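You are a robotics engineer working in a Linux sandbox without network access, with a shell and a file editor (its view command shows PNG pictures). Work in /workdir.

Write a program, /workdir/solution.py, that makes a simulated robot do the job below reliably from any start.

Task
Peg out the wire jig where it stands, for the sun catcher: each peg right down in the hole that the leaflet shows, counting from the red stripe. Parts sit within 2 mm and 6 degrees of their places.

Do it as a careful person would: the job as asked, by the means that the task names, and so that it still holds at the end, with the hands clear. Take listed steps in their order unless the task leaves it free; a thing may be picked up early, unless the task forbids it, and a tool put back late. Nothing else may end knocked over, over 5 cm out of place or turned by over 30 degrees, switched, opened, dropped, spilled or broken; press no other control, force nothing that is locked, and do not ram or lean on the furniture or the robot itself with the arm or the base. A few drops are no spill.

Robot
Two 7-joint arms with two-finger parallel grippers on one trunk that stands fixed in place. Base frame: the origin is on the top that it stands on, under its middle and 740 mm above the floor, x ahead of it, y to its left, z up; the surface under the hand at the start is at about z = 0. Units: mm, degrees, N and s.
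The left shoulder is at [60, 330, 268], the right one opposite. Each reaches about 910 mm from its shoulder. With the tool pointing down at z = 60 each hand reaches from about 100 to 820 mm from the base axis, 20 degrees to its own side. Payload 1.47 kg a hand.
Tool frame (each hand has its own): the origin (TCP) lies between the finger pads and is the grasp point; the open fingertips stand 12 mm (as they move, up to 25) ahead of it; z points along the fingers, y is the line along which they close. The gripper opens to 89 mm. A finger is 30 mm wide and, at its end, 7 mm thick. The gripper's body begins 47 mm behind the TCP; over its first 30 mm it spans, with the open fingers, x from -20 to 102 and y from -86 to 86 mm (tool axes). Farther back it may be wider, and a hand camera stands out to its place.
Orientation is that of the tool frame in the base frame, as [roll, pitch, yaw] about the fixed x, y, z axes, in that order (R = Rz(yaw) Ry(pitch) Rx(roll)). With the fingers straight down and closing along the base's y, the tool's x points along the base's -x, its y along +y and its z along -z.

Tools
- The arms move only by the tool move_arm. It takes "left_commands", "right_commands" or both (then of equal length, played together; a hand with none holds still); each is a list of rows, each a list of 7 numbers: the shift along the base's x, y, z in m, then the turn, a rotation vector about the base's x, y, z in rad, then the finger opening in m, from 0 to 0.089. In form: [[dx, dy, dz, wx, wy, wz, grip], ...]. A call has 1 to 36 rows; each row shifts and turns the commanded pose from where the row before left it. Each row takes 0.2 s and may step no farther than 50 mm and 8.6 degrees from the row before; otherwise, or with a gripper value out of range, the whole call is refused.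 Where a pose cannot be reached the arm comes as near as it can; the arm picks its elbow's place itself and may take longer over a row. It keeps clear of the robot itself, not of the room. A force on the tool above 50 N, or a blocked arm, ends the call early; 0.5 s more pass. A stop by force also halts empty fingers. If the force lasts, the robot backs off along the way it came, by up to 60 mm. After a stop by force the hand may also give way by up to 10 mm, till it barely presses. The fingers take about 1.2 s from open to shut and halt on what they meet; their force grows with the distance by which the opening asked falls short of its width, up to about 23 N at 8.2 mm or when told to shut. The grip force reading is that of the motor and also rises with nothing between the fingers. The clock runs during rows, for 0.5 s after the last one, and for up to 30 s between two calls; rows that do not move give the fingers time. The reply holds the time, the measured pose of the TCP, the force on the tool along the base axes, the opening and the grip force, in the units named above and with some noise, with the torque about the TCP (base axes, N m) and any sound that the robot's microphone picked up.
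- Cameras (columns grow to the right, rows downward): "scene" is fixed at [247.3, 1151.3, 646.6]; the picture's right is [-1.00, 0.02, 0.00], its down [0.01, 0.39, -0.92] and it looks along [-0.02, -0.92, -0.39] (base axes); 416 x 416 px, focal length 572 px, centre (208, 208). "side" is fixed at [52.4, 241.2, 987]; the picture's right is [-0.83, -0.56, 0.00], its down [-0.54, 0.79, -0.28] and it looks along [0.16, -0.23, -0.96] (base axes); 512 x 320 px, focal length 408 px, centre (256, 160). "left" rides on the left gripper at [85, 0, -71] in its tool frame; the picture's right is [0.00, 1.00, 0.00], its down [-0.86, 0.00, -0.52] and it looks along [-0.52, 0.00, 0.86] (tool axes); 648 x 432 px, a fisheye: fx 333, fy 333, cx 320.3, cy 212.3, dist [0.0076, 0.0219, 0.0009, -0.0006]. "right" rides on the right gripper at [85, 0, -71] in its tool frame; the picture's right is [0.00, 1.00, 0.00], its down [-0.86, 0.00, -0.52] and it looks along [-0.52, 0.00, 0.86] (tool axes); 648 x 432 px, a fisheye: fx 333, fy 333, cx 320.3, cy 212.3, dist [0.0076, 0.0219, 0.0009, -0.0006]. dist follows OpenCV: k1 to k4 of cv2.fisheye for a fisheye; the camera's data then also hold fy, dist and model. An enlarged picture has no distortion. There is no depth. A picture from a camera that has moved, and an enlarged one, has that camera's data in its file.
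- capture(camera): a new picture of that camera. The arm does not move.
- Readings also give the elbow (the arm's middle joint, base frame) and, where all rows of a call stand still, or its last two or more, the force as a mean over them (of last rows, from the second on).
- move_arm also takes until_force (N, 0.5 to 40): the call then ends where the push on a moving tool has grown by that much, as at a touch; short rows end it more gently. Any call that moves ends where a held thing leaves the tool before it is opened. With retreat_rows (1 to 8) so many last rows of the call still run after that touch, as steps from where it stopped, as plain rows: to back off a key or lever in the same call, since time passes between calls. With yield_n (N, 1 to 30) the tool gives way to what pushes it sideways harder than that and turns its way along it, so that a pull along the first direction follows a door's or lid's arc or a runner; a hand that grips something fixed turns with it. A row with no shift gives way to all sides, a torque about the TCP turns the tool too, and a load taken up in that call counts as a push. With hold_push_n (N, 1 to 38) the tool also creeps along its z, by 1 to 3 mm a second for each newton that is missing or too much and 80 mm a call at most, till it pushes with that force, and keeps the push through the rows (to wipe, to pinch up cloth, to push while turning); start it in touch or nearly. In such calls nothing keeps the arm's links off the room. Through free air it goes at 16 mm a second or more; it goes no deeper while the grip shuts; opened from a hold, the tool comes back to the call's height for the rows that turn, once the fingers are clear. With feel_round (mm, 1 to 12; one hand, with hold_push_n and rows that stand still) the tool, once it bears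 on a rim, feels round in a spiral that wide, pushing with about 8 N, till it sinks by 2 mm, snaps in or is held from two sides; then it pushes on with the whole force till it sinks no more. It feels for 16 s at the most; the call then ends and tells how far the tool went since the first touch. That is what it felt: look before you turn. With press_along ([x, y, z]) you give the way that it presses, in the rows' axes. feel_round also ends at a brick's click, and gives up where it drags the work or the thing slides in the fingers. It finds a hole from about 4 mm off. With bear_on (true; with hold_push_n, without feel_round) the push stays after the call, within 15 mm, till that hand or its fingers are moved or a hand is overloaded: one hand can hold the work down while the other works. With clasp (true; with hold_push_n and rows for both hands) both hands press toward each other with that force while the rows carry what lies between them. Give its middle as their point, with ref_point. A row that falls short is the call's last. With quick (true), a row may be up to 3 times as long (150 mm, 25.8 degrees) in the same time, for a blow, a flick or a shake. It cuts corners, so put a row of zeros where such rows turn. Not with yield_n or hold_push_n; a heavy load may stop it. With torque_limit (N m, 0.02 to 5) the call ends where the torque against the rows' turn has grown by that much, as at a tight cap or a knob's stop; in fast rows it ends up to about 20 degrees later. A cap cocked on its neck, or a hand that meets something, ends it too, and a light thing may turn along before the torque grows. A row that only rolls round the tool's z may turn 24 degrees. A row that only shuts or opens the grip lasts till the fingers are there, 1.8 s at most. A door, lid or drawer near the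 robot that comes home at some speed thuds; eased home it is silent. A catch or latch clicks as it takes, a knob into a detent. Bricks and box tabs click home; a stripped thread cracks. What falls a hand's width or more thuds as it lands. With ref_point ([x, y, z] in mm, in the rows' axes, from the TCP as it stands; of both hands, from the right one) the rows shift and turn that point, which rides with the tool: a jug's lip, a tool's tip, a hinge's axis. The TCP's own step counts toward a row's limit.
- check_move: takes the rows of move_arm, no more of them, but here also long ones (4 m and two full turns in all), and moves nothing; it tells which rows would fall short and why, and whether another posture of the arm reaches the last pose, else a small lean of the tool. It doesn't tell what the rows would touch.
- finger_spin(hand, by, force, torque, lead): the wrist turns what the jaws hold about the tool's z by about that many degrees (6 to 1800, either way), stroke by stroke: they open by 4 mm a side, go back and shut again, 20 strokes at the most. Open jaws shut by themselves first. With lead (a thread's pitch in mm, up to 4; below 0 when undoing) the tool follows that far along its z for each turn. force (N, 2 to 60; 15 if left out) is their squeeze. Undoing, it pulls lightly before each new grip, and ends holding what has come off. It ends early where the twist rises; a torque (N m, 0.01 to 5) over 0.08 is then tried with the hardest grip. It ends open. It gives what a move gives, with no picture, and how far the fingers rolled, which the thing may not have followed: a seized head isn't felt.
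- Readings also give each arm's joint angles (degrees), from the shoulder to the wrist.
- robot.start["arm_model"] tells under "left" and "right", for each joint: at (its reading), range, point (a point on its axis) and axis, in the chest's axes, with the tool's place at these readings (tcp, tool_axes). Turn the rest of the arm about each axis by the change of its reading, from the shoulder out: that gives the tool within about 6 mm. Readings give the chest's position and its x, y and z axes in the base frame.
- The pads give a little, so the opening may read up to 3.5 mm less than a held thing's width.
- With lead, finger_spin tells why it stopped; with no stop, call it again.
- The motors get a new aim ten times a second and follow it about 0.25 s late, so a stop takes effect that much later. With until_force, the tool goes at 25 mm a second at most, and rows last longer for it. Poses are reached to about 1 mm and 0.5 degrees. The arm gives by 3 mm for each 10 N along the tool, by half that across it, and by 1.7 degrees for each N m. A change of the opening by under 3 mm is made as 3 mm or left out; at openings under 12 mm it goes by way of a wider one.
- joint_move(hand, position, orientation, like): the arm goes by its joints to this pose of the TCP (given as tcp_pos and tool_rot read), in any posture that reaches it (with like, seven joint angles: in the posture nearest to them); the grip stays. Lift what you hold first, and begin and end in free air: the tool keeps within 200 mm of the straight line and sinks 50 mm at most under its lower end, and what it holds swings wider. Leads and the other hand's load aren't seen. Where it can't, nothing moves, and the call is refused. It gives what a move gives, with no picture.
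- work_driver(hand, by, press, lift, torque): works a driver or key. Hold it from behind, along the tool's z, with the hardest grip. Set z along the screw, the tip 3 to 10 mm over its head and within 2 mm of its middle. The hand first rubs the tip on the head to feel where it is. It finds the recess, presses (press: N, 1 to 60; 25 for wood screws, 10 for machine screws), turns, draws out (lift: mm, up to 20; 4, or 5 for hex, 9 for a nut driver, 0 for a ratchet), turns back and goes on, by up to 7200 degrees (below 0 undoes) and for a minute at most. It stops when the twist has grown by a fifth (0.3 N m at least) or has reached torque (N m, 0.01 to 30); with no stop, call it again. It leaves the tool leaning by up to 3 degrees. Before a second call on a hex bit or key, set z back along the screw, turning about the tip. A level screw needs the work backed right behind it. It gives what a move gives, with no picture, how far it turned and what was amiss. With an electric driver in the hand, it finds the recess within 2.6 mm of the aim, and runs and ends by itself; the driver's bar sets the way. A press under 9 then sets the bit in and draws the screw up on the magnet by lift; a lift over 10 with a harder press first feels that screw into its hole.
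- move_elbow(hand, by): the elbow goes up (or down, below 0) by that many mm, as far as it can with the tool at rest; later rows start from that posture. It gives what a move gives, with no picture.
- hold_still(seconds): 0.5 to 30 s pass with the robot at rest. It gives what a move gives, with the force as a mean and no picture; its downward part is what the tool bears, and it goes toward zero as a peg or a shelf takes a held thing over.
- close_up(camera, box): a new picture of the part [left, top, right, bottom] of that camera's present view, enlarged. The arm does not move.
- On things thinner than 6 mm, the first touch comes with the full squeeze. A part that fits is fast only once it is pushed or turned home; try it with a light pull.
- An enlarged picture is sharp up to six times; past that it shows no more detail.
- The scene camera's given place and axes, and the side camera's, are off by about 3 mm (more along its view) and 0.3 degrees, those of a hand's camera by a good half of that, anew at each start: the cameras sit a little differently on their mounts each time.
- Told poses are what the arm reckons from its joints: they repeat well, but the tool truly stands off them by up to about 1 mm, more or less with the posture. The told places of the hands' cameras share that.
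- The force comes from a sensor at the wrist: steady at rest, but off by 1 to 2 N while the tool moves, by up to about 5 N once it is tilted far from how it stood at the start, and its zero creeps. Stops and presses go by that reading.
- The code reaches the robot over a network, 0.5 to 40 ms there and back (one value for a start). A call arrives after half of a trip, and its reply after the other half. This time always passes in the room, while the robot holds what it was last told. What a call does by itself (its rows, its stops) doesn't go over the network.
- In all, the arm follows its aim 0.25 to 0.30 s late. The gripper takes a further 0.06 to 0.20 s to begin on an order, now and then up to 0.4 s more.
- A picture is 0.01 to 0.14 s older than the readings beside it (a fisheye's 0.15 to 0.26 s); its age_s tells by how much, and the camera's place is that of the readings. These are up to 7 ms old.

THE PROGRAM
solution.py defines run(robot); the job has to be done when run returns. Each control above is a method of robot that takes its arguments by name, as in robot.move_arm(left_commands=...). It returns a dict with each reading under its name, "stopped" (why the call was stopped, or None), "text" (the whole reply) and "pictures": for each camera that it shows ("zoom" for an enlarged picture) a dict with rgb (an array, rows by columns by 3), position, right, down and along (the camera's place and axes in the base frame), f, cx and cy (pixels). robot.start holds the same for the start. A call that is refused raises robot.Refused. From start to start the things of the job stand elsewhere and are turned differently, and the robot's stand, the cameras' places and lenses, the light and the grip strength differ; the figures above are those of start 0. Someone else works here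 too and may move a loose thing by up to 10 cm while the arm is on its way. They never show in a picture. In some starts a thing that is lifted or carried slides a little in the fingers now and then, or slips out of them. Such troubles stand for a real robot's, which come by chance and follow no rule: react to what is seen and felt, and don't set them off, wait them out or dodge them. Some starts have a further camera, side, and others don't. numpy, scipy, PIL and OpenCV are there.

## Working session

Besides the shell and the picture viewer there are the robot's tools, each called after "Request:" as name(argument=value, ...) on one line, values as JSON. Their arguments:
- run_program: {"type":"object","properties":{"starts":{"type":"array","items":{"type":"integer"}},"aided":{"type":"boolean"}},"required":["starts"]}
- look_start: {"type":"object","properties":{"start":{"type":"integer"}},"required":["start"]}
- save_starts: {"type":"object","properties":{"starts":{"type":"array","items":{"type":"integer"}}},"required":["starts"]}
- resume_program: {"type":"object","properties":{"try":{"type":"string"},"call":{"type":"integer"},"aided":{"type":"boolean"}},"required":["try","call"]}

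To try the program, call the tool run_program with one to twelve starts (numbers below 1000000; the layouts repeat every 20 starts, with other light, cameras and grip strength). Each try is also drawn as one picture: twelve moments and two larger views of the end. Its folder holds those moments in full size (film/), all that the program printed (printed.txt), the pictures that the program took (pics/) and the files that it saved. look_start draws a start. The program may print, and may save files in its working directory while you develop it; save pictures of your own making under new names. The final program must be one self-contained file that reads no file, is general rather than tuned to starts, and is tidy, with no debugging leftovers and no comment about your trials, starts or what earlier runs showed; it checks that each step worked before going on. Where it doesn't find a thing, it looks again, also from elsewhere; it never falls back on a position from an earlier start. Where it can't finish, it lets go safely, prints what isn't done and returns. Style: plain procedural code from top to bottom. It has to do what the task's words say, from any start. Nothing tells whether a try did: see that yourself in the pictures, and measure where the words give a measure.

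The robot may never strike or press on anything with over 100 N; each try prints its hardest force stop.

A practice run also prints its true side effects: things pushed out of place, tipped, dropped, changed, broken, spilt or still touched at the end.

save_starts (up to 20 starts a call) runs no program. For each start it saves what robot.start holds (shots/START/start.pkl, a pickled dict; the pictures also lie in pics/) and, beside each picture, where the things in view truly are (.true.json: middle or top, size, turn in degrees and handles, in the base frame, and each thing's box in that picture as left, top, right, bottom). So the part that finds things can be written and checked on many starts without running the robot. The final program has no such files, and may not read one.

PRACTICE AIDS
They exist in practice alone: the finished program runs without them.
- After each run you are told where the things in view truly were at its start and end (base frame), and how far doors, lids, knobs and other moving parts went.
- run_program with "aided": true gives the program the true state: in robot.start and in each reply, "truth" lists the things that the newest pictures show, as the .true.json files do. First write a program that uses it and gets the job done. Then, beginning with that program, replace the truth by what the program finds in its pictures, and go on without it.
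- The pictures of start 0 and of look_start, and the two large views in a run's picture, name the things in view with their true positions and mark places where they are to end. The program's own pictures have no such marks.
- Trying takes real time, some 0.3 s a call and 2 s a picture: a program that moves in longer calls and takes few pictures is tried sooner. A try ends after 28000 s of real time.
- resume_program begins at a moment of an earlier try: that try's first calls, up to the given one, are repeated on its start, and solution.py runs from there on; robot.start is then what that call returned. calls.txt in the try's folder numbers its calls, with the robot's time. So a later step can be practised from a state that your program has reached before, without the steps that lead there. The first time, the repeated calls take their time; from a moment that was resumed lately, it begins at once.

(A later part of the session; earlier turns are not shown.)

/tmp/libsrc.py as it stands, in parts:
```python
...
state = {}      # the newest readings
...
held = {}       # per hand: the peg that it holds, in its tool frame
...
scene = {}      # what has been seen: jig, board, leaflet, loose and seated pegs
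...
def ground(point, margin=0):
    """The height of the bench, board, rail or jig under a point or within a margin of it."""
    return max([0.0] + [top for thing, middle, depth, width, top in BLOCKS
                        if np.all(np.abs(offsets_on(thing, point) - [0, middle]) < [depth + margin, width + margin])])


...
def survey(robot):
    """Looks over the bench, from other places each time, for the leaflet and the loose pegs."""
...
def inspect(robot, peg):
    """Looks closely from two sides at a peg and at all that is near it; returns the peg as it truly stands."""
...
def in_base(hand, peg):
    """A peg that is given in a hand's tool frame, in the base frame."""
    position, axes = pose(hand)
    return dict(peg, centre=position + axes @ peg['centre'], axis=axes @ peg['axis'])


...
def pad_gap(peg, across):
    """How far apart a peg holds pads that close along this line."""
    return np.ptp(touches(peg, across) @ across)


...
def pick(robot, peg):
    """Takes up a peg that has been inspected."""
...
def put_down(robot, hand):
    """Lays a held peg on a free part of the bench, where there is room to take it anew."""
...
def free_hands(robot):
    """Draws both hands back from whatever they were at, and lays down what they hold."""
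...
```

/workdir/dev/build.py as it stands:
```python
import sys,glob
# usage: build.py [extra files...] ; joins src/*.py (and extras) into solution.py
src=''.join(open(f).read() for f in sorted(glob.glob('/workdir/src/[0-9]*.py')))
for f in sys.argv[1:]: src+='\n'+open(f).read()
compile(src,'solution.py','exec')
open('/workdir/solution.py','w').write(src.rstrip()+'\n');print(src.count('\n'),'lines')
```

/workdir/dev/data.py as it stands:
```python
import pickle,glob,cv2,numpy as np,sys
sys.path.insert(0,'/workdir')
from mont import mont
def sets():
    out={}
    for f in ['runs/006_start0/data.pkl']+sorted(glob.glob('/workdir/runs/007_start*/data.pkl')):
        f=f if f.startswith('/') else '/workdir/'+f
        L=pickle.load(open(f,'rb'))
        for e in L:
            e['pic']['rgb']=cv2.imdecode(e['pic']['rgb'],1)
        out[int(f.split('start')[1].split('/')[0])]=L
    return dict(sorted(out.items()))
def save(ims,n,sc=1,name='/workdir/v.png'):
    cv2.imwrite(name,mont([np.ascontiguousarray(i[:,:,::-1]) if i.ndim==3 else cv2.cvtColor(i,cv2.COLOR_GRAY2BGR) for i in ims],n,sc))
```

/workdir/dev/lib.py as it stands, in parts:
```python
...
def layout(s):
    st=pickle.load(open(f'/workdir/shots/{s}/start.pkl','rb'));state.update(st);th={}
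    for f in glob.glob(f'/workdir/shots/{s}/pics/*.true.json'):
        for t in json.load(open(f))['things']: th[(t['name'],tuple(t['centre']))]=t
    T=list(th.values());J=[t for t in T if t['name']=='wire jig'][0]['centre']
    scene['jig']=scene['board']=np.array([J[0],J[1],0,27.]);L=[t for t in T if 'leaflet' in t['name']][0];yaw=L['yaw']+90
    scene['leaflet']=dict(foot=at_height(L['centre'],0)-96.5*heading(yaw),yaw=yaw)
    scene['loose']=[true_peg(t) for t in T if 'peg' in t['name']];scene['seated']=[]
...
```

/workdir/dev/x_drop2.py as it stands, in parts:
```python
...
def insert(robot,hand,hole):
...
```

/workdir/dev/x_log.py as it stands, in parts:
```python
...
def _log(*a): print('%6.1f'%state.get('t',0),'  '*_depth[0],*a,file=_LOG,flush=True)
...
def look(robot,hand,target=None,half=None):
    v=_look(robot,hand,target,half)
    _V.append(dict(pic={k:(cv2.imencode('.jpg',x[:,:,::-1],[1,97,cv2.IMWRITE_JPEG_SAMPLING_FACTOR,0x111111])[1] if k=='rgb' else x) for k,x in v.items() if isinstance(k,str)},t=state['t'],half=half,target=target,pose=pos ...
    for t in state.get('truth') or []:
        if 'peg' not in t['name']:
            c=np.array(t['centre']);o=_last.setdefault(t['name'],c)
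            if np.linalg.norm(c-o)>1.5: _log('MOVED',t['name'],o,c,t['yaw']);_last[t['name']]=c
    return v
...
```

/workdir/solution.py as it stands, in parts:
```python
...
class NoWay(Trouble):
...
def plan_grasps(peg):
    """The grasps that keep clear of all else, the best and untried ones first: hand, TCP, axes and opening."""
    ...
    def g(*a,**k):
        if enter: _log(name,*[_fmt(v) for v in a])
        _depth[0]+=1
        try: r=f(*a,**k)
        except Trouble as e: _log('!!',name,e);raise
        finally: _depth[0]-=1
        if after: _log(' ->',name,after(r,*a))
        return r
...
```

Request:
run_program(starts=[41,43,46], aided=true)

```text
start 41: the program ran to its end; ended at 880 s after 720 calls; force stops 0; side effects: none; picture: runs/019_start41/film.png
truly, at the start (base frame, mm): large blue peg middle [296.0, 135.0, 28.0], turned -105.0 degrees; large blue peg middle [179.0, -175.0, 28.0], turned 37.0 degrees; medium red peg middle [194.0, 118.0, 28.0], turned -25.0 degrees; medium red peg middle [340.0, -182.0, 17.0], turned 74.0 degrees; small gold peg middle [151.0, 135.0, 28.0], turned 41.0 degrees; small gold peg middle [253.0, 80.0, 30.0], turned -90.0 degrees; small gold peg middle [116.0, -152.0, 17.0], turned -176.0 degrees; small gold peg middle [267.0, -168.0, 28.0], turned -177.0 degrees; jig leaflet middle [468.0, -13.0, 133.0], turned -89.0 degrees; orange thread cone middle [590.0, 313.0, 38.0], turned 90.0 degrees; beeswax cake middle [485.0, 460.0, 7.0], turned 90.0 degrees; green thread cone middle [605.0, 370.0, 38.0], turned 90.0 degrees; wire jig middle [230.0, -65.0, 19.0], turned -90.0 degrees; blue thread cone middle [607.0, 255.0, 38.0], turned 90.0 degrees; green project board middle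 [230.0, -65.0, 13.0], turned -90.0 degrees; ribbon reel middle [580.0, 455.0, 11.0], turned 90.0 degrees
truly, at the end (base frame, mm): large blue peg middle [211.0, -65.0, 32.0], turned -135.0 degrees; large blue peg middle [249.0, -65.0, 32.0], turned 75.0 degrees; medium red peg middle [230.0, -27.0, 32.0], turned 53.0 degrees; medium red peg middle [230.0, -103.0, 32.0], turned 104.0 degrees; small gold peg middle [192.0, -27.0, 32.0], turned -3.0 degrees; small gold peg middle [192.0, -103.0, 32.0], turned -15.0 degrees; small gold peg middle [173.0, -65.0, 32.0], turned -161.0 degrees; small gold peg middle [287.0, -65.0, 32.0], turned -131.0 degrees; brass wire reel middle [595.0, -445.0, 15.0], turned 90.0 degrees; silver wire reel middle [580.0, -530.0, 15.0], turned 90.0 degrees; steel bench block middle [480.0, -610.0, 10.0], turned 98.0 degrees; orange thread cone middle [590.0, 313.0, 38.0], turned 90.0 degrees; copper wire reel middle [590.0, -615.0, 15.0], turned 90.0 degrees; blue thread cone middle [607.0, 255.0, 38.0], turned 90.0 degrees; jig leaflet middle [468.0, -13.0, 133.0], turned -89.0 degrees
Taking stock: the left hand did not get to [ 179. -174.  110.] (stopped in row 3 (left hand): the held thing left the tool; the commanded pose is now the measured one).
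Taking stock: test drop.
Taking stock: test drop.
Taking stock: the right hand did not get to [205.  37. 110.] (stopped in row 3 (right hand): the held thing left the tool; the commanded pose is now the measured one).
Done: every peg stands in its hole.

start 43: the program ran to its end; ended at 920 s after 761 calls; force stops 0; side effects: none; picture: runs/019_start43/film.png
truly, at the start (base frame, mm): large blue peg middle [497.0, 152.0, 17.0], turned 92.0 degrees; large blue peg middle [308.0, -210.0, 30.0], turned -90.0 degrees; medium red peg middle [307.0, 80.0, 30.0], turned -90.0 degrees; medium red peg middle [424.0, -235.0, 28.0], turned -19.0 degrees; small gold peg middle [256.0, 166.0, 17.0], turned 10.0 degrees; small gold peg middle [331.0, 49.0, 28.0], turned 41.0 degrees; small gold peg middle [263.0, -210.0, 30.0], turned -90.0 degrees; small gold peg middle [353.0, -210.0, 30.0], turned -90.0 degrees; jig leaflet middle [572.0, -135.0, 133.0], turned -86.0 degrees; wire jig middle [330.0, -65.0, 19.0], turned -90.0 degrees; green project board middle [330.0, -65.0, 13.0], turned -90.0 degrees; teal project board middle [580.0, 140.0, 692.0], turned -90.0 degrees
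truly, at the end (base frame, mm): large blue peg middle [311.0, -66.0, 32.0], turned 26.0 degrees; large blue peg middle [350.0, -66.0, 32.0], turned -134.0 degrees; medium red peg middle [331.0, -104.0, 32.0], turned -90.0 degrees; medium red peg middle [330.0, -27.0, 32.0], turned -22.0 degrees; small gold peg middle [293.0, -28.0, 32.0], turned -41.0 degrees; small gold peg middle [274.0, -66.0, 32.0], turned 26.0 degrees; small gold peg middle [292.0, -104.0, 32.0], turned -156.0 degrees; small gold peg middle [387.0, -66.0, 32.0], turned -150.0 degrees; beeswax cake middle [585.0, 460.0, 7.0], turned 90.0 degrees; jig leaflet middle [572.0, -135.0, 133.0], turned -86.0 degrees; brass wire reel middle [695.0, -445.0, 15.0], turned 90.0 degrees; silver wire reel middle [680.0, -530.0, 15.0], turned 90.0 degrees; ribbon reel middle [680.0, 455.0, 11.0], turned 90.0 degrees; steel bench block middle [580.0, -610.0, 10.0], turned 98.0 degrees; green thread cone middle [705.0, 370.0, 38.0], turned 90.0 degrees; orange thread cone middle [690.0, 313.0, 38.0], turned 90.0 degrees
Taking stock: test drop.
Taking stock: test drop.
Taking stock: test drop.
Taking stock: test drop.
Taking stock: test drop.
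Done: every peg stands in its hole.

start 46: the program ran to its end; ended at 905 s after 738 calls; force stops 0; side effects: none; picture: runs/019_start46/film.png
truly, at the start (base frame, mm): large blue peg middle [386.0, 144.0, 17.0], turned -167.0 degrees; large blue peg middle [228.0, -73.0, 28.0], turned -15.0 degrees; medium red peg middle [257.0, 180.0, 30.0], turned -90.0 degrees; medium red peg middle [368.0, -150.0, 28.0], turned 144.0 degrees; small gold peg middle [182.0, 234.0, 28.0], turned 159.0 degrees; small gold peg middle [307.0, 152.0, 28.0], turned 171.0 degrees; small gold peg middle [212.0, -110.0, 30.0], turned -90.0 degrees; small gold peg middle [306.0, -81.0, 28.0], turned -96.0 degrees; jig leaflet middle [529.0, 10.0, 133.0], turned -92.0 degrees; warp roller middle [445.0, -61.0, 702.0], turned -90.0 degrees; orange thread cone middle [640.0, 413.0, 38.0], turned 90.0 degrees; beeswax cake middle [535.0, 560.0, 7.0], turned 90.0 degrees; blue thread cone middle [657.0, 355.0, 38.0], turned 90.0 degrees; green thread cone middle [655.0, 470.0, 38.0], turned 90.0 degrees; wire jig middle [280.0, 35.0, 19.0], turned -90.0 degrees; green project board middle [280.0, 35.0, 13.0], turned -90.0 degrees
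truly, at the end (base frame, mm): large blue peg middle [261.0, 35.0, 32.0], turned 163.0 degrees; large blue peg middle [299.0, 35.0, 32.0], turned -164.0 degrees; medium red peg middle [280.0, 73.0, 32.0], turned 165.0 degrees; medium red peg middle [280.0, -3.0, 32.0], turned 143.0 degrees; small gold peg middle [242.0, -3.0, 32.0], turned -112.0 degrees; small gold peg middle [337.0, 35.0, 32.0], turned -96.0 degrees; small gold peg middle [242.0, 73.0, 32.0], turned -45.0 degrees; small gold peg middle [223.0, 35.0, 32.0], turned -139.0 degrees; beeswax cake middle [535.0, 560.0, 7.0], turned 90.0 degrees; steel bench block middle [530.0, -510.0, 10.0], turned 98.0 degrees; silver wire reel middle [630.0, -430.0, 15.0], turned 90.0 degrees; brass wire reel middle [645.0, -345.0, 15.0], turned 90.0 degrees; ribbon reel middle [630.0, 555.0, 11.0], turned 90.0 degrees; green thread cone middle [655.0, 470.0, 38.0], turned 90.0 degrees; copper wire reel middle [640.0, -515.0, 15.0], turned 90.0 degrees; orange thread cone middle [640.0, 413.0, 38.0], turned 90.0 degrees
Taking stock: test drop.
Taking stock: test drop.
Taking stock: test drop.
Taking stock: test drop.
Taking stock: test drop.
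Done: every peg stands in its hole.
```

```bash
cd /workdir && for s in 41 43 46; do echo == $s; grep -A14 "DROP\|left the tool" runs/019_start$s/log.txt | grep "DROP\|inspect\|pick\|put_down\|check_hold\|!!\|make_room" | cut -c1-170; grep "MOVED\|cpu" runs/019_start$s/log.txt; done
```

```text
== 41
 101.3      !! pick the left hand did not get to [ 179. -174.  110.] (stopped in row 3 (left hand): the held thing left the tool; the commanded pose is now the measured o
 101.3    !! fill_hole the left hand did not get to [ 179. -174.  110.] (stopped in row 3 (left hand): the held thing left the tool; the commanded pose is now the measure
 140.6     -> inspect blue c[ 180.1 -177.2   34.1] a[   0    0 -100] f0.98 true d[-0.1  0.2 -0.1] tilt 0
 156.0       -> check_hold #29 left c[ 0.  -0.  20.9] pitch 0.1 fit 0.98 w 23.5 free 0.0 true d[-0.4  0.2  0. ] tilt 0
 156.0     -> pick ('left', 'az-120/z[   0    0 -100]')
 158.7    DROP blue [ 248.7 -168.3  110. ]
 158.7    !! fill_hole test drop
 199.1     -> inspect blue c[ 201.4 -157.1   23.2] a[-96  30   0] f0.96 true d[ 0.3  0.3 -0.2] tilt 90
 213.3     -> pick ('left', 'az-108/z[   0    0 -100]')
 213.3    put_down  left
 235.8     -> inspect blue c[295.8 134.7  34. ] a[   0    0 -100] f0.98 true d[0.2 0.3 0. ] tilt 0
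 730.4    DROP gold [201.2  33.3 110. ]
 730.4    !! fill_hole test drop
 772.7     -> inspect gold c[203.7  36.8  34.1] a[   0    0 -100] f1.00 true d[ 0.3  0.2 -0.1] tilt 0
 787.2      !! pick the right hand did not get to [205.  37. 110.] (stopped in row 3 (right hand): the held thing left the tool; the commanded pose is now the measured on
 787.2    !! fill_hole the right hand did not get to [205.  37. 110.] (stopped in row 3 (right hand): the held thing left the tool; the commanded pose is now the measured
 829.3     -> inspect gold c[203.1  36.2  34.3] a[   0    0 -100] f1.00 true d[ 0.9 -0.2 -0.3] tilt 0
 846.7       -> check_hold #123 right c[-0.9  0.  19.9] pitch 0.0 fit 0.86 w 11.6 free 0.0 true d[-0.   0.7  0.6] tilt 0
 846.7     -> pick ('right', 'az90/z[   1    0 -100]')
 850.8       -> check_hold #125 right c[-0.8  0.  20.8] pitch 0.0 fit 0.84 w 11.6 free 0.0 true d[ 0.3 -0.1 -0.3] tilt 0
 879.9  cpu 33
== 43
 159.4    DROP blue [ 340.9 -172.5  110. ]
 159.4    !! fill_hole test drop
 199.4     -> inspect blue c[ 346.9 -174.4   34. ] a[   0    0 -100] f0.99 true d[ 0.1  0.4 -0. ] tilt 0
 215.8       -> check_hold #32 right c[-0.1  0.  19.8] pitch 0.0 fit 0.96 w 24.0 free 0.0 true d[-0.4 -0.8 -0.3] tilt 1
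 215.8     -> pick ('right', 'az-90/z[   0    0 -100]')
 219.0    DROP blue [ 365.4 -172.5  110. ]
 219.0    !! fill_hole test drop
 260.2     -> inspect blue c[ 340.1 -174.4   23.4] a[99 16  0] f0.96 true d[ 0.   0.4 -0.4] tilt 90
 274.8     -> pick ('right', 'az100/z[   0    0 -100]')
 274.8    put_down  right
 294.9     -> inspect blue c[ 351.1 -340.5   11.6] a[ 84 -54   0] f0.75 true d[-0.2 -0.3  0.4] tilt 90
 527.9    DROP red [ 278.7 -163.5  110. ]
 527.9    !! fill_hole test drop
 567.2     -> inspect red c[ 287.8 -167.2   34.3] a[   0    0 -100] f1.00 true d[ 0.2  0.2 -0.3] tilt 0
 582.5       -> check_hold #84 left c[-0.   0.  20.6] pitch 0.0 fit 0.98 w 18.1 free 0.0 true d[-0.3 -0.  -0.3] tilt 0
 582.5     -> pick ('left', 'az-90/z[   0    0 -100]')
 587.0       -> check_hold #86 left c[-0.   0.  20.7] pitch 0.0 fit 0.96 w 18.1 free 0.0 true d[-0.1  0.1 -0.2] tilt 0
 676.2    DROP gold [ 357.9 -169.   110. ]
 676.2    !! fill_hole test drop
 718.2     -> inspect gold c[ 360.8 -178.2   33.8] a[   0    0 -100] f0.98 true d[0.2 0.2 0.2] tilt 0
 734.2       -> check_hold #110 left c[-0.3  0.  20.1] pitch -0.0 fit 0.93 w 11.9 free 0.0 true d[ 0.   0.2 -0.4] tilt 1
 734.2     -> pick ('left', 'az-90/z[   0    0 -100]')
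 738.8       -> check_hold #112 left c[-0.3  0.  20.7] pitch -0.0 fit 0.93 w 11.9 free 0.0 true d[ 0.5  0.1 -0.7] tilt 0
 785.1    DROP gold [289.8  40.5 110. ]
 785.1    !! fill_hole test drop
 826.5     -> inspect gold c[286.6  42.6  34.2] a[   0    0 -100] f1.00 true d[ 0.4  0.4 -0.2] tilt 0
 841.9       -> check_hold #129 left c[-0.5  0.  20.5] pitch -0.1 fit 0.95 w 11.6 free 0.0 true d[ 0.5  0.3 -0.1] tilt 1
 841.9     -> pick ('left', 'az15/z[   0    0 -100]')
 845.9       -> check_hold #131 left c[-0.5  0.  20.4] pitch -0.1 fit 0.95 w 11.6 free 0.0 true d[ 0.6  0.3 -0.6] tilt 1
 919.6  cpu 37
== 46
 110.2    DROP blue [242.2 -73.2 110. ]
 110.2    !! fill_hole test drop
 147.0     -> inspect blue c[253.1 -69.6  34. ] a[   0    0 -100] f1.00 true d[-0.1  0.6 -0. ] tilt 0
 164.1       -> check_hold #30 left c[-0.2  0.  20.3] pitch -0.3 fit 1.00 w 24.0 free 0.0 true d[ 0.4 -0.1 -0. ] tilt 1
 164.1     -> pick ('left', 'az90/z[   0    1 -100]')
 169.8    DROP blue [329.1 140.6 110. ]
 169.8    !! fill_hole test drop
 211.0     -> inspect blue c[386.9 143.5  22.8] a[   0    0 -100] f0.84 true d[-0.9  0.5  0.2] tilt 0
 226.0       -> check_hold #42 left c[-0.6  0.  21.3] pitch -0.0 fit 0.98 w 24.0 free 0.0 true d[-0.5  0.1 -0.8] tilt 1
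 226.0     -> pick ('left', 'az-75/z[   0    0 -100]')
 229.7       -> check_hold #44 left c[-0.6  0.  20.8] pitch -0.0 fit 1.00 w 24.0 free 0.0 true d[ 0.4  0.7 -0.9] tilt 1
 353.6    DROP blue [271.2 -68.2 110. ]
 353.6    !! fill_hole test drop
 395.1     -> inspect blue c[274.8 -59.   33.4] a[   0    0 -100] f0.99 true d[ 0.2 -0.   0.6] tilt 0
 410.1       -> check_hold #66 right c[-0.1  0.  20.7] pitch -0.1 fit 1.00 w 23.7 free 0.0 true d[ 0.2  0.5 -0.5] tilt 0
 410.1     -> pick ('right', 'az-15/z[   0    0 -100]')
 413.7       -> check_hold #68 right c[-0.1  0.  20. ] pitch -0.1 fit 0.93 w 23.7 free 0.0 true d[ 0.1 -0.2 -0.6] tilt 0
 547.7    DROP gold [277.4 -63.1 110. ]
 547.7    !! fill_hole test drop
 586.5     -> inspect gold c[278.6 -71.7  33.6] a[   0    0 -100] f1.00 true d[-0.6 -0.3  0.4] tilt 0
 602.1       -> check_hold #99 right c[-1.   0.  19.8] pitch -0.1 fit 0.88 w 12.0 free 0.0 true d[ 0.3 -0.6 -0.6] tilt 1
 602.1     -> pick ('right', 'az90/z[   0    0 -100]')
 608.0    DROP gold [327.7 139.6 110. ]
 608.0    !! fill_hole test drop
 647.6     -> inspect gold c[281.  147.2  16.8] a[100   0   0] f1.00 true d[ 0.  -0.3  0.2] tilt 90
 661.4     -> pick ('right', 'az90/z[   0    0 -100]')
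 661.4    put_down  right
 684.5     -> inspect gold c[331.1 144.6  34. ] a[   0    0 -100] f0.99 true d[-0.1  0.4 -0. ] tilt 0
 905.2  cpu 37
```

```bash
cd /workdir && cat > dev/x_askew.py <<'EOF'
_go=grasp_options;_ang=[None]
def grasp_options(peg):
    o=_go(peg)
    if _ang[0] is None or abs(peg['axis'][2])>0.2: return o
    return [x for x in o if abs(np.degrees(np.arccos(min(1,abs(x[2][:,1]@peg['axis']))))-_ang[0])<3]
def peg_out(robot):
    pegs=[inspect(robot,p) for p in list(scene['loose']) if p['centre'][2]-ground(p['centre'])<16 and any(p is q for q in scene['loose'])]
    pegs=[p for p in pegs if abs(p['axis'][2])<0.2]
    for peg in pegs:
        for a in (45,30,15):
            _ang[0]=a
            try:
                peg=inspect(robot,min(scene['loose'],key=lambda q:np.linalg.norm(q['centre']-peg['centre'])))
                pick(robot,peg);h=scene['hand']
                _log('ASKEW',a,peg['colour'],'w',state[h+'_gripper_width'],'expected %.1f'%pad_gap(held[h],Y))
                look(robot,h,in_base(h,held[h])['centre'],42)
                put_down(robot,h);peg=scene['loose'][-1]
            except Trouble as t:
                print(t);free_hands(robot);survey(robot)
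EOF
python dev/build.py dev/x_log.py dev/x_askew.py; python - <<'EOF'
import sys; sys.path.insert(0,'/workdir/dev')
from lib import *
for s in (0,7,8,11,12):
    layout(s);print(s,[(p['colour'],p['centre'].round()) for p in scene['loose'] if abs(p['axis'][2])<.5])
EOF
```

```text
1561 lines
0 [('red', array([259.,  82.,  20.])), ('red', array([ 393., -183.,   11.]))]
7 [('gold', array([303., 271.,   6.]))]
8 [('red', array([ 475., -148.,    9.]))]
11 [('gold', array([338., -16.,  17.]))]
12 [('blue', array([ 309., -111.,   23.]))]
```

Request:
run_program(starts=[40,47,52], aided=true)

```text
start 40: the program ran to its end; ended at 310 s after 266 calls; force stops 0; side effects: none; picture: runs/020_start40/film.png
truly, at the start (base frame, mm): large blue peg middle [363.0, 158.0, 28.0], turned 61.0 degrees; large blue peg middle [258.0, -160.0, 30.0], turned -90.0 degrees; medium red peg middle [259.0, 88.0, 20.0], turned -179.0 degrees; medium red peg middle [388.0, -185.0, 12.0], turned -65.0 degrees; small gold peg middle [205.0, 181.0, 28.0], turned 132.0 degrees; small gold peg middle [298.0, 86.0, 28.0], turned -71.0 degrees; small gold peg middle [211.0, -115.0, 28.0], turned -167.0 degrees; small gold peg middle [327.0, -118.0, 28.0], turned 35.0 degrees; jig leaflet middle [537.0, 26.0, 133.0], turned -92.0 degrees; wire jig middle [280.0, -15.0, 19.0], turned -90.0 degrees; green project board middle [280.0, -15.0, 13.0], turned -90.0 degrees; orange thread cone middle [640.0, 363.0, 38.0], turned 90.0 degrees; beeswax cake middle [535.0, 510.0, 7.0], turned 90.0 degrees; blue thread cone middle [657.0, 305.0, 38.0], turned 90.0 degrees; green thread cone middle [655.0, 420.0, 38.0], turned 90.0 degrees; ribbon reel middle [630.0, 505.0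, 11.0], turned 90.0 degrees
truly, at the end (base frame, mm): large blue peg middle [363.0, 158.0, 28.0], turned 61.0 degrees; large blue peg middle [258.0, -160.0, 30.0], turned -90.0 degrees; medium red peg middle [259.0, 88.0, 20.0], turned -179.0 degrees; medium red peg middle [388.0, -185.0, 12.0], turned -65.0 degrees; small gold peg middle [205.0, 181.0, 28.0], turned 132.0 degrees; small gold peg middle [298.0, 86.0, 28.0], turned -71.0 degrees; small gold peg middle [211.0, -115.0, 28.0], turned -167.0 degrees; small gold peg middle [327.0, -118.0, 28.0], turned 35.0 degrees; beeswax cake middle [535.0, 510.0, 7.0], turned 90.0 degrees; brass wire reel middle [645.0, -395.0, 15.0], turned 90.0 degrees; silver wire reel middle [630.0, -480.0, 15.0], turned 90.0 degrees; steel bench block middle [530.0, -560.0, 10.0], turned 98.0 degrees; ribbon reel middle [630.0, 505.0, 11.0], turned 90.0 degrees; green thread cone middle [655.0, 420.0, 38.0], turned 90.0 degrees; orange thread cone middle [640.0, 363.0, 38.0], turned 90.0 degrees; copper wire reel middle [640.0, -565.0, 15.0], turned 90.0 degrees
no hand gets to the red peg at [ 394. -187.   10.]
no hand gets to the red peg at [ 394. -187.   11.]
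no hand gets to the red peg at [ 394. -188.   10.]
no hand gets to the red peg at [259.  82.  20.]
no hand gets to the red peg at [259.  82.  20.]
no hand gets to the red peg at [259.  82.  20.]
Not done: the blue peg for row 3 from the stripe, hole 4 from the left.
Not done: the blue peg for row 5 from the stripe, hole 4 from the left.
Not done: the red peg for row 4 from the stripe, hole 6 from the left.
Not done: the red peg for row 4 from the stripe, hole 2 from the left.
Not done: the gold peg for row 1 from the stripe, hole 4 from the left.
Not done: the gold peg for row 2 from the stripe, hole 6 from the left.
Not done: the gold peg for row 2 from the stripe, hole 2 from the left.
Not done: the gold peg for row 7 from the stripe, hole 4 from the left.

start 47: the program ran to its end; ended at 210 s after 174 calls; force stops 0; side effects: none; picture: runs/020_start47/film.png
truly, at the start (base frame, mm): large blue peg middle [368.0, 247.0, 28.0], turned 138.0 degrees; large blue peg middle [258.0, -110.0, 30.0], turned -90.0 degrees; medium red peg middle [282.0, 259.0, 17.0], turned -173.0 degrees; medium red peg middle [384.0, -135.0, 17.0], turned -73.0 degrees; small gold peg middle [201.0, 261.0, 17.0], turned -162.0 degrees; small gold peg middle [302.0, 277.0, 6.0], turned -167.0 degrees; small gold peg middle [176.0, -117.0, 17.0], turned 139.0 degrees; small gold peg middle [303.0, -110.0, 30.0], turned -90.0 degrees; jig leaflet middle [513.0, -48.0, 133.0], turned -90.0 degrees; wire jig middle [280.0, 35.0, 19.0], turned -90.0 degrees; green project board middle [280.0, 35.0, 13.0], turned -90.0 degrees; beeswax cake middle [535.0, 560.0, 7.0], turned 90.0 degrees; ribbon reel middle [630.0, 555.0, 11.0], turned 90.0 degrees; green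 thread cone middle [655.0, 470.0, 38.0], turned 90.0 degrees; orange thread cone middle [640.0, 413.0, 38.0], turned 90.0 degrees; blue thread cone middle [657.0, 355.0, 38.0], turned 90.0 degrees
truly, at the end (base frame, mm): large blue peg middle [368.0, 247.0, 28.0], turned 138.0 degrees; large blue peg middle [258.0, -110.0, 30.0], turned -90.0 degrees; medium red peg middle [282.0, 259.0, 17.0], turned -173.0 degrees; medium red peg middle [384.0, -135.0, 17.0], turned -73.0 degrees; small gold peg middle [201.0, 261.0, 17.0], turned -162.0 degrees; small gold peg middle [302.0, 277.0, 6.0], turned -167.0 degrees; small gold peg middle [176.0, -117.0, 17.0], turned 139.0 degrees; small gold peg middle [303.0, -110.0, 30.0], turned -90.0 degrees; beeswax cake middle [535.0, 560.0, 7.0], turned 90.0 degrees; steel bench block middle [530.0, -510.0, 10.0], turned 98.0 degrees; silver wire reel middle [630.0, -430.0, 15.0], turned 90.0 degrees; brass wire reel middle [645.0, -345.0, 15.0], turned 90.0 degrees; ribbon reel middle [630.0, 555.0, 11.0], turned 90.0 degrees; copper wire reel middle [640.0, -515.0, 15.0], turned 90.0 degrees; orange thread cone middle [640.0, 413.0, 38.0], turned 90.0 degrees; blue thread cone middle [657.0, 355.0, 38.0], turned 90.0 degrees
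no hand gets to the gold peg at [301. 283.   6.]
no hand gets to the gold peg at [301. 283.   6.]
no hand gets to the gold peg at [301. 283.   6.]
Not done: the blue peg for row 3 from the stripe, hole 4 from the left.
Not done: the blue peg for row 5 from the stripe, hole 4 from the left.
Not done: the red peg for row 4 from the stripe, hole 6 from the left.
Not done: the red peg for row 4 from the stripe, hole 2 from the left.
Not done: the gold peg for row 1 from the stripe, hole 4 from the left.
Not done: the gold peg for row 2 from the stripe, hole 6 from the left.
Not done: the gold peg for row 2 from the stripe, hole 2 from the left.
Not done: the gold peg for row 7 from the stripe, hole 4 from the left.

start 52: the program ran to its end; ended at 196 s after 167 calls; force stops 0; side effects: none; picture: runs/020_start52/film.png
truly, at the start (base frame, mm): large blue peg middle [440.0, 182.0, 17.0], turned 89.0 degrees; large blue peg middle [310.0, -117.0, 23.0], turned 1.0 degrees; medium red peg middle [304.0, 170.0, 28.0], turned 95.0 degrees; medium red peg middle [439.0, -89.0, 17.0], turned 151.0 degrees; small gold peg middle [226.0, 181.0, 17.0], turned 140.0 degrees; small gold peg middle [352.0, 130.0, 30.0], turned -90.0 degrees; small gold peg middle [263.0, -160.0, 30.0], turned -90.0 degrees; small gold peg middle [353.0, -160.0, 30.0], turned -90.0 degrees; jig leaflet middle [587.0, -45.0, 133.0], turned -89.0 degrees; wire jig middle [330.0, -15.0, 19.0], turned -90.0 degrees; green project board middle [330.0, -15.0, 13.0], turned -90.0 degrees; blue thread cone middle [707.0, 305.0, 38.0], turned 90.0 degrees; orange thread cone middle [690.0, 363.0, 38.0], turned 90.0 degrees; beeswax cake middle [585.0, 510.0, 7.0], turned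 90.0 degrees
truly, at the end (base frame, mm): large blue peg middle [440.0, 182.0, 17.0], turned 89.0 degrees; large blue peg middle [310.0, -117.0, 23.0], turned 1.0 degrees; medium red peg middle [304.0, 170.0, 28.0], turned 95.0 degrees; medium red peg middle [439.0, -89.0, 17.0], turned 151.0 degrees; small gold peg middle [226.0, 181.0, 17.0], turned 140.0 degrees; small gold peg middle [352.0, 130.0, 30.0], turned -90.0 degrees; small gold peg middle [263.0, -160.0, 30.0], turned -90.0 degrees; small gold peg middle [353.0, -160.0, 30.0], turned -90.0 degrees; beeswax cake middle [585.0, 510.0, 7.0], turned 90.0 degrees; brass wire reel middle [695.0, -395.0, 15.0], turned 90.0 degrees; steel bench block middle [580.0, -560.0, 10.0], turned 98.0 degrees; silver wire reel middle [680.0, -480.0, 15.0], turned 90.0 degrees; ribbon reel middle [680.0, 505.0, 11.0], turned 90.0 degrees; orange thread cone middle [690.0, 363.0, 38.0], turned 90.0 degrees; copper wire reel middle [690.0, -565.0, 15.0], turned 90.0 degrees; jig leaflet middle [587.0, -45.0, 133.0], turned -89.0 degrees
no hand gets to the blue peg at [ 309. -111.   23.]
no hand gets to the blue peg at [ 310. -111.   23.]
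no hand gets to the blue peg at [ 309. -111.   23.]
Not done: the blue peg for row 3 from the stripe, hole 4 from the left.
Not done: the blue peg for row 5 from the stripe, hole 4 from the left.
Not done: the red peg for row 4 from the stripe, hole 6 from the left.
Not done: the red peg for row 4 from the stripe, hole 2 from the left.
Not done: the gold peg for row 1 from the stripe, hole 4 from the left.
Not done: the gold peg for row 2 from the stripe, hole 6 from the left.
Not done: the gold peg for row 2 from the stripe, hole 2 from the left.
Not done: the gold peg for row 7 from the stripe, hole 4 from the left.
```

```bash
cd /workdir && tail -20 runs/020_start47/log.txt | cut -c1-200; cat > /tmp/t13.py <<'EOF'
import sys,time; sys.path.insert(0,'/workdir/dev')
from lib import *
layout(7);scene.update(hand='right',tried=[])
peg=[p for p in scene['loose'] if abs(p['axis'][2])<.5][0];print(peg)
o=grasp_options(peg);print(len(o))
ang=lambda ax:round(np.degrees(np.arccos(min(1,abs(ax[:,1]@peg['axis'])))))
from collections import Counter
print(Counter(ang(x[2]) for x in o))
print(Counter(ang(g[2]) for g in plan_grasps(peg)))
EOF
python /tmp/t13.py; grep -n "_go\b\|_ang\b" solution.py
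```

```text
  37.4   -> survey ({'foot': array([413.8, -52.3,   0. ]), 'yaw': np.float64(0.0)}, ['b[367. 247.  32.]', 'b[ 258. -113.   36.]', 'r[280. 259.  21.]', 'r[ 387. -137.   20.]', 'g[ 304. -112.   36.]', '
  49.5   -> read_leaflet 8
  63.1   -> calibrate ('right', array([-1.6,  1.5,  1.7, -0. ,  0.1, -0. ]), array([279.8,  34. ,  -0.1,  27. ]))
  88.6   -> calibrate ('left', array([-1.9, -1.1,  2. ,  0. , -0. , -0. ]), array([280. ,  34.8,   0.2,  27. ]))
  96.2   -> inspect blue c[ 257.8 -110.3   35.9] a[   0    0 -100] f0.84 true d[0.2 0.3 0.1] tilt 0
 107.3   -> inspect gold c[300.5 282.8   5.4] a[ 22 -97   0] f0.93 true d[0.1 0.  0.6] tilt 90
 114.3   -> inspect gold c[300.7 282.9   5.8] a[ 22 -97   0] f0.94 true d[-0.  -0.   0.2] tilt 90
 114.3    !! pick no hand gets to the gold peg at [301. 283.   6.]
 114.3  free_hands 
 139.1   -> survey ({'foot': array([414. , -53.2,   0. ]), 'yaw': np.float64(0.0)}, ['b[368. 247.  33.]', 'b[ 258. -111.   40.]', 'r[282. 259.  22.]', 'r[ 385. -135.   24.]', 'g[ 303. -111.   38.]', '
 147.8   -> inspect gold c[300.7 283.    5.8] a[ 23 -97   0] f0.88 true d[-0.  -0.2  0.2] tilt 90
 147.8    !! pick no hand gets to the gold peg at [301. 283.   6.]
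 147.8  free_hands 
 171.0   -> survey ({'foot': array([414. , -53.2,   0. ]), 'yaw': np.float64(0.0)}, ['b[368. 247.  33.]', 'b[ 258. -111.   38.]', 'r[282. 259.  23.]', 'r[ 385. -135.   24.]', 'g[201. 261.  22.]', 'g[ 
 179.8   -> inspect gold c[300.8 282.6   5.5] a[ 22 -97   0] f0.91 true d[-0.1  0.2  0.5] tilt 90
 179.8    !! pick no hand gets to the gold peg at [301. 283.   6.]
 179.8  free_hands 
 203.7   -> survey ({'foot': array([414. , -53.2,   0. ]), 'yaw': np.float64(0.0)}, ['b[ 258. -111.   39.]', 'b[367. 247.  31.]', 'r[282. 260.  22.]', 'r[ 385. -135.   24.]', 'g[ 302. -110.   38.]', '
 203.7  free_hands 
 209.6  cpu 7
{'colour': 'gold', 'centre': array([303.35, 271.15,   6.  ]), 'axis': array([-0.22,  0.97, -0.  ])}
268
Counter({15: 80, 90: 68, 0: 56, 30: 48, 45: 16})
Counter({90: 2})
1139:def let_go(robot, hand):
1208:    let_go(robot, hand)
1298:    let_go(robot, hand)
1543:_go=grasp_options;_ang=[None]
1545:    o=_go(peg)
1546:    if _ang[0] is None or abs(peg['axis'][2])>0.2: return o
1547:    return [x for x in o if abs(np.degrees(np.arccos(min(1,abs(x[2][:,1]@peg['axis']))))-_ang[0])<3]
1553:            _ang[0]=a
```

```bash
cd /workdir && sed -i 's/for a in (45,30,15):/for a in (None,45,30,45,15):/' dev/x_askew.py && python dev/build.py dev/x_log.py dev/x_askew.py
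```

```text
1561 lines
```

Request:
run_program(starts=[48,47,52], aided=true)

```text
start 48: the program ran to its end; ended at 319 s after 252 calls; force stops 0; side effects: none; picture: runs/021_start48/film.png
truly, at the start (base frame, mm): large blue peg middle [411.0, 274.0, 17.0], turned -97.0 degrees; large blue peg middle [307.0, -160.0, 30.0], turned -90.0 degrees; medium red peg middle [278.0, 201.0, 28.0], turned -75.0 degrees; medium red peg middle [469.0, -148.0, 9.0], turned -92.0 degrees; small gold peg middle [262.0, 130.0, 30.0], turned -90.0 degrees; small gold peg middle [337.0, 100.0, 28.0], turned -170.0 degrees; small gold peg middle [237.0, -139.0, 28.0], turned -172.0 degrees; small gold peg middle [374.0, -126.0, 28.0], turned -77.0 degrees; jig leaflet middle [592.0, -96.0, 133.0], turned -90.0 degrees; wire jig middle [330.0, -15.0, 19.0], turned -90.0 degrees; green project board middle [330.0, -15.0, 13.0], turned -90.0 degrees
truly, at the end (base frame, mm): large blue peg middle [411.0, 274.0, 17.0], turned -97.0 degrees; large blue peg middle [307.0, -160.0, 30.0], turned -90.0 degrees; medium red peg middle [278.0, 201.0, 28.0], turned -75.0 degrees; medium red peg middle [483.0, 262.0, 9.0], turned -55.0 degrees; small gold peg middle [262.0, 130.0, 30.0], turned -90.0 degrees; small gold peg middle [337.0, 100.0, 28.0], turned -170.0 degrees; small gold peg middle [237.0, -139.0, 28.0], turned -172.0 degrees; small gold peg middle [374.0, -126.0, 28.0], turned -77.0 degrees; beeswax cake middle [585.0, 510.0, 7.0], turned 90.0 degrees; brass wire reel middle [695.0, -395.0, 15.0], turned 90.0 degrees; steel bench block middle [580.0, -560.0, 10.0], turned 98.0 degrees; silver wire reel middle [680.0, -480.0,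 15.0], turned 90.0 degrees; jig leaflet middle [592.0, -96.0, 133.0], turned -90.0 degrees; ribbon reel middle [680.0, 505.0, 11.0], turned 90.0 degrees; green thread cone middle [705.0, 420.0, 38.0], turned 90.0 degrees; orange thread cone middle [690.0, 363.0, 38.0], turned 90.0 degrees
Not done: the blue peg for row 3 from the stripe, hole 4 from the left.
Not done: the blue peg for row 5 from the stripe, hole 4 from the left.
Not done: the red peg for row 4 from the stripe, hole 6 from the left.
Not done: the red peg for row 4 from the stripe, hole 2 from the left.
Not done: the gold peg for row 1 from the stripe, hole 4 from the left.
Not done: the gold peg for row 2 from the stripe, hole 6 from the left.
Not done: the gold peg for row 2 from the stripe, hole 2 from the left.
Not done: the gold peg for row 7 from the stripe, hole 4 from the left.

start 47: the program ran to its end; ended at 322 s after 239 calls; force stops 0; side effects: none; picture: runs/021_start47/film.png
truly, at the start (base frame, mm): large blue peg middle [368.0, 247.0, 28.0], turned 138.0 degrees; large blue peg middle [258.0, -110.0, 30.0], turned -90.0 degrees; medium red peg middle [282.0, 259.0, 17.0], turned -173.0 degrees; medium red peg middle [384.0, -135.0, 17.0], turned -73.0 degrees; small gold peg middle [201.0, 261.0, 17.0], turned -162.0 degrees; small gold peg middle [302.0, 277.0, 6.0], turned -167.0 degrees; small gold peg middle [176.0, -117.0, 17.0], turned 139.0 degrees; small gold peg middle [303.0, -110.0, 30.0], turned -90.0 degrees; jig leaflet middle [513.0, -48.0, 133.0], turned -90.0 degrees; wire jig middle [280.0, 35.0, 19.0], turned -90.0 degrees; green project board middle [280.0, 35.0, 13.0], turned -90.0 degrees; beeswax cake middle [535.0, 560.0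, 7.0], turned 90.0 degrees; ribbon reel middle [630.0, 555.0, 11.0], turned 90.0 degrees; green thread cone middle [655.0, 470.0, 38.0], turned 90.0 degrees; orange thread cone middle [640.0, 413.0, 38.0], turned 90.0 degrees; blue thread cone middle [657.0, 355.0, 38.0], turned 90.0 degrees
truly, at the end (base frame, mm): large blue peg middle [368.0, 247.0, 28.0], turned 138.0 degrees; large blue peg middle [258.0, -110.0, 30.0], turned -90.0 degrees; medium red peg middle [282.0, 259.0, 17.0], turned -173.0 degrees; medium red peg middle [384.0, -135.0, 17.0], turned -73.0 degrees; small gold peg middle [201.0, 261.0, 17.0], turned -162.0 degrees; small gold peg middle [329.0, 312.0, 6.0], turned -67.0 degrees; small gold peg middle [176.0, -117.0, 17.0], turned 139.0 degrees; small gold peg middle [303.0, -110.0, 30.0], turned -90.0 degrees; beeswax cake middle [535.0, 560.0, 7.0], turned 90.0 degrees; steel bench block middle [530.0, -510.0, 10.0], turned 98.0 degrees; silver wire reel middle [630.0, -430.0, 15.0], turned 90.0 degrees; brass wire reel middle [645.0, -345.0, 15.0], turned 90.0 degrees; ribbon reel middle [630.0, 555.0, 11.0], turned 90.0 degrees; green thread cone middle [655.0, 470.0, 38.0], turned 90.0 degrees; copper wire reel middle [640.0, -515.0, 15.0], turned 90.0 degrees; orange thread cone middle [640.0, 413.0, 38.0], turned 90.0 degrees
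Not done: the blue peg for row 3 from the stripe, hole 4 from the left.
Not done: the blue peg for row 5 from the stripe, hole 4 from the left.
Not done: the red peg for row 4 from the stripe, hole 6 from the left.
Not done: the red peg for row 4 from the stripe, hole 2 from the left.
Not done: the gold peg for row 1 from the stripe, hole 4 from the left.
Not done: the gold peg for row 2 from the stripe, hole 6 from the left.
Not done: the gold peg for row 2 from the stripe, hole 2 from the left.
Not done: the gold peg for row 7 from the stripe, hole 4 from the left.

start 52: the program ran to its end; ended at 293 s after 234 calls; force stops 0; side effects: none; picture: runs/021_start52/film.png
truly, at the start (base frame, mm): large blue peg middle [440.0, 182.0, 17.0], turned 89.0 degrees; large blue peg middle [310.0, -117.0, 23.0], turned 1.0 degrees; medium red peg middle [304.0, 170.0, 28.0], turned 95.0 degrees; medium red peg middle [439.0, -89.0, 17.0], turned 151.0 degrees; small gold peg middle [226.0, 181.0, 17.0], turned 140.0 degrees; small gold peg middle [352.0, 130.0, 30.0], turned -90.0 degrees; small gold peg middle [263.0, -160.0, 30.0], turned -90.0 degrees; small gold peg middle [353.0, -160.0, 30.0], turned -90.0 degrees; jig leaflet middle [587.0, -45.0, 133.0], turned -89.0 degrees; wire jig middle [330.0, -15.0, 19.0], turned -90.0 degrees; green project board middle [330.0, -15.0, 13.0], turned -90.0 degrees; blue thread cone middle [707.0, 305.0, 38.0], turned 90.0 degrees; orange thread cone middle [690.0, 363.0, 38.0], turned 90.0 degrees; beeswax cake middle [585.0, 510.0, 7.0], turned 90.0 degrees
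truly, at the end (base frame, mm): large blue peg middle [440.0, 182.0, 17.0], turned 89.0 degrees; large blue peg middle [183.0, -118.0, 12.0], turned 31.0 degrees; medium red peg middle [304.0, 170.0, 28.0], turned 95.0 degrees; medium red peg middle [439.0, -89.0, 17.0], turned 151.0 degrees; small gold peg middle [226.0, 181.0, 17.0], turned 140.0 degrees; small gold peg middle [352.0, 130.0, 30.0], turned -90.0 degrees; small gold peg middle [263.0, -160.0, 30.0], turned -90.0 degrees; small gold peg middle [353.0, -160.0, 30.0], turned -90.0 degrees; beeswax cake middle [585.0, 510.0, 7.0], turned 90.0 degrees; brass wire reel middle [695.0, -395.0, 15.0], turned 90.0 degrees; steel bench block middle [580.0, -560.0, 10.0], turned 98.0 degrees; silver wire reel middle [680.0, -480.0, 15.0], turned 90.0 degrees; ribbon reel middle [680.0, 505.0, 11.0], turned 90.0 degrees; green thread cone middle [705.0, 420.0, 38.0], turned 90.0 degrees; orange thread cone middle [690.0, 363.0, 38.0], turned 90.0 degrees; copper wire reel middle [690.0, -565.0, 15.0], turned 90.0 degrees
Not done: the blue peg for row 3 from the stripe, hole 4 from the left.
Not done: the blue peg for row 5 from the stripe, hole 4 from the left.
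Not done: the red peg for row 4 from the stripe, hole 6 from the left.
Not done: the red peg for row 4 from the stripe, hole 2 from the left.
Not done: the gold peg for row 1 from the stripe, hole 4 from the left.
Not done: the gold peg for row 2 from the stripe, hole 6 from the left.
Not done: the gold peg for row 2 from the stripe, hole 2 from the left.
Not done: the gold peg for row 7 from the stripe, hole 4 from the left.
```

```bash
cd /workdir && for s in 48 47 52; do echo == $s; grep "ASKEW\|inspect\|!!" runs/021_start$s/log.txt | cut -c1-170; done
```

```text
== 48
  89.7   -> inspect blue c[411.7 273.6  10.5] a[  0   0 100] f0.74 true d[-0.7  0.4  0.5] tilt 180
 101.5   -> inspect blue c[ 306.9 -159.9   35.6] a[   0    0 -100] f0.86 true d[ 0.1 -0.1  0.4] tilt 0
 108.8   -> inspect red c[ 475.2 -149.     8.5] a[-100    4    0] f0.92 true d[-0.2  0.8  0.5] tilt 90
 121.3   -> inspect gold c[262.8 129.6  36. ] a[   0    0 -100] f0.87 true d[-0.8  0.4 -0. ] tilt 0
 138.9   -> inspect red c[ 475.2 -148.8    8.3] a[-100    3    0] f0.95 true d[-0.2  0.6  0.7] tilt 90
 153.9  ASKEW None red w 17.6 expected 17.7
 179.1   -> inspect red c[473.8 280.7   7.7] a[ 35 -94   0] f0.96 true d[ 0.1 -0.1  1.3] tilt 90
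 193.3  ASKEW 45 red w 17.6 expected 31.6
 214.8   -> inspect red c[479.4 267.7   8.4] a[ 37 -93   0] f0.96 true d[-0.6 -0.1  0.6] tilt 90
 228.8  ASKEW 30 red w 34.3 expected 34.7
 250.0   -> inspect red c[478.2 273.5   8.7] a[-62 -79   0] f0.95 true d[-0.5  0.2  0.3] tilt 90
 263.8  ASKEW 45 red w 17.6 expected 31.6
 286.0   -> inspect red c[482.7 258.2   8.4] a[-39  92   0] f1.00 true d[-0.4  0.3  0.6] tilt 90
 299.8  ASKEW 15 red w 35.1 expected 35.5
== 47
  95.5   -> inspect blue c[ 257.7 -110.3   36.3] a[   0    0 -100] f0.83 true d[ 0.3  0.3 -0.3] tilt 0
 106.5   -> inspect gold c[300.6 282.8   6. ] a[ 22 -97   0] f0.92 true d[0.1 0.1 0. ] tilt 90
 113.6   -> inspect gold c[300.6 282.9   5.5] a[ 22 -98   0] f0.93 true d[ 0.  -0.1  0.5] tilt 90
 144.6  ASKEW None gold w 12.0 expected 11.8
 166.9   -> inspect gold c[338.7 306.9   5.4] a[ 61 -79   0] f0.98 true d[-0.4  0.9  0.6] tilt 90
 183.0  ASKEW 45 gold w 11.6 expected 29.4
 205.1   -> inspect gold c[325.8 318.    6. ] a[ 61 -79   0] f0.91 true d[-0.4  1.7 -0. ] tilt 90
 219.2  ASKEW 30 gold w 11.6 expected 33.2
 243.8   -> inspect gold c[330.8 311.5   5.8] a[ 61 -80   0] f0.94 true d[-0.4  1.3  0.2] tilt 90
 258.5  ASKEW 45 gold w 11.6 expected 29.4
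 281.1   -> inspect gold c[327.2 316.1   5.9] a[ 61 -79   0] f0.93 true d[0.1 1.7 0.1] tilt 90
 295.6  ASKEW 15 gold w 34.4 expected 34.7
== 52
  85.8   -> inspect blue c[ 309.4 -111.1   22.7] a[   2 -100    0] f0.97 true d[0.5 0.1 0.3] tilt 90
  92.8   -> inspect gold c[ 352.6 -159.9   36.6] a[   0    0 -100] f0.89 true d[ 0.4 -0.1 -0.6] tilt 0
  99.8   -> inspect gold c[ 262.2 -159.9   36.5] a[   0    0 -100] f0.96 true d[ 0.8 -0.1 -0.5] tilt 0
 110.9   -> inspect blue c[ 309.5 -111.1   22.3] a[   2 -100    0] f1.00 true d[0.4 0.1 0.7] tilt 90
 128.6  ASKEW None blue w 23.0 expected 24.0
 149.6   -> inspect blue c[ 188.7 -111.1   11.7] a[-72 -70   0] f0.65 true d[0.6 0.2 0.3] tilt 90
 163.8  ASKEW 45 blue w 30.7 expected 33.7
 185.0   -> inspect blue c[ 182.3 -115.3   11.6] a[-99 -15   0] f0.74 true d[-0.4  0.2  0.4] tilt 90
 198.7  ASKEW 30 blue w 35.2 expected 36.2
 220.3   -> inspect blue c[ 176.5 -127.2   11.8] a[-24  97   0] f0.74 true d[-0.   0.4  0.2] tilt 90
 234.2  ASKEW 45 blue w 31.4 expected 33.7
 256.9   -> inspect blue c[ 175.4 -124.5   12.1] a[99 16  0] f0.74 true d[-0.3  0.6 -0.1] tilt 90
 271.0  ASKEW 15 blue w 35.5 expected 36.3
```

```bash
cd /workdir && python dev/build.py && python -m pyflakes solution.py 2>/dev/null; awk 'length>120' solution.py; grep -n "truth\|open(\|pickle" solution.py; md5sum solution.py; cp solution.py dev/clean_v1.py
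```

```text
1483 lines
566684a99e404275d0e1a225e2a0003b  solution.py
```

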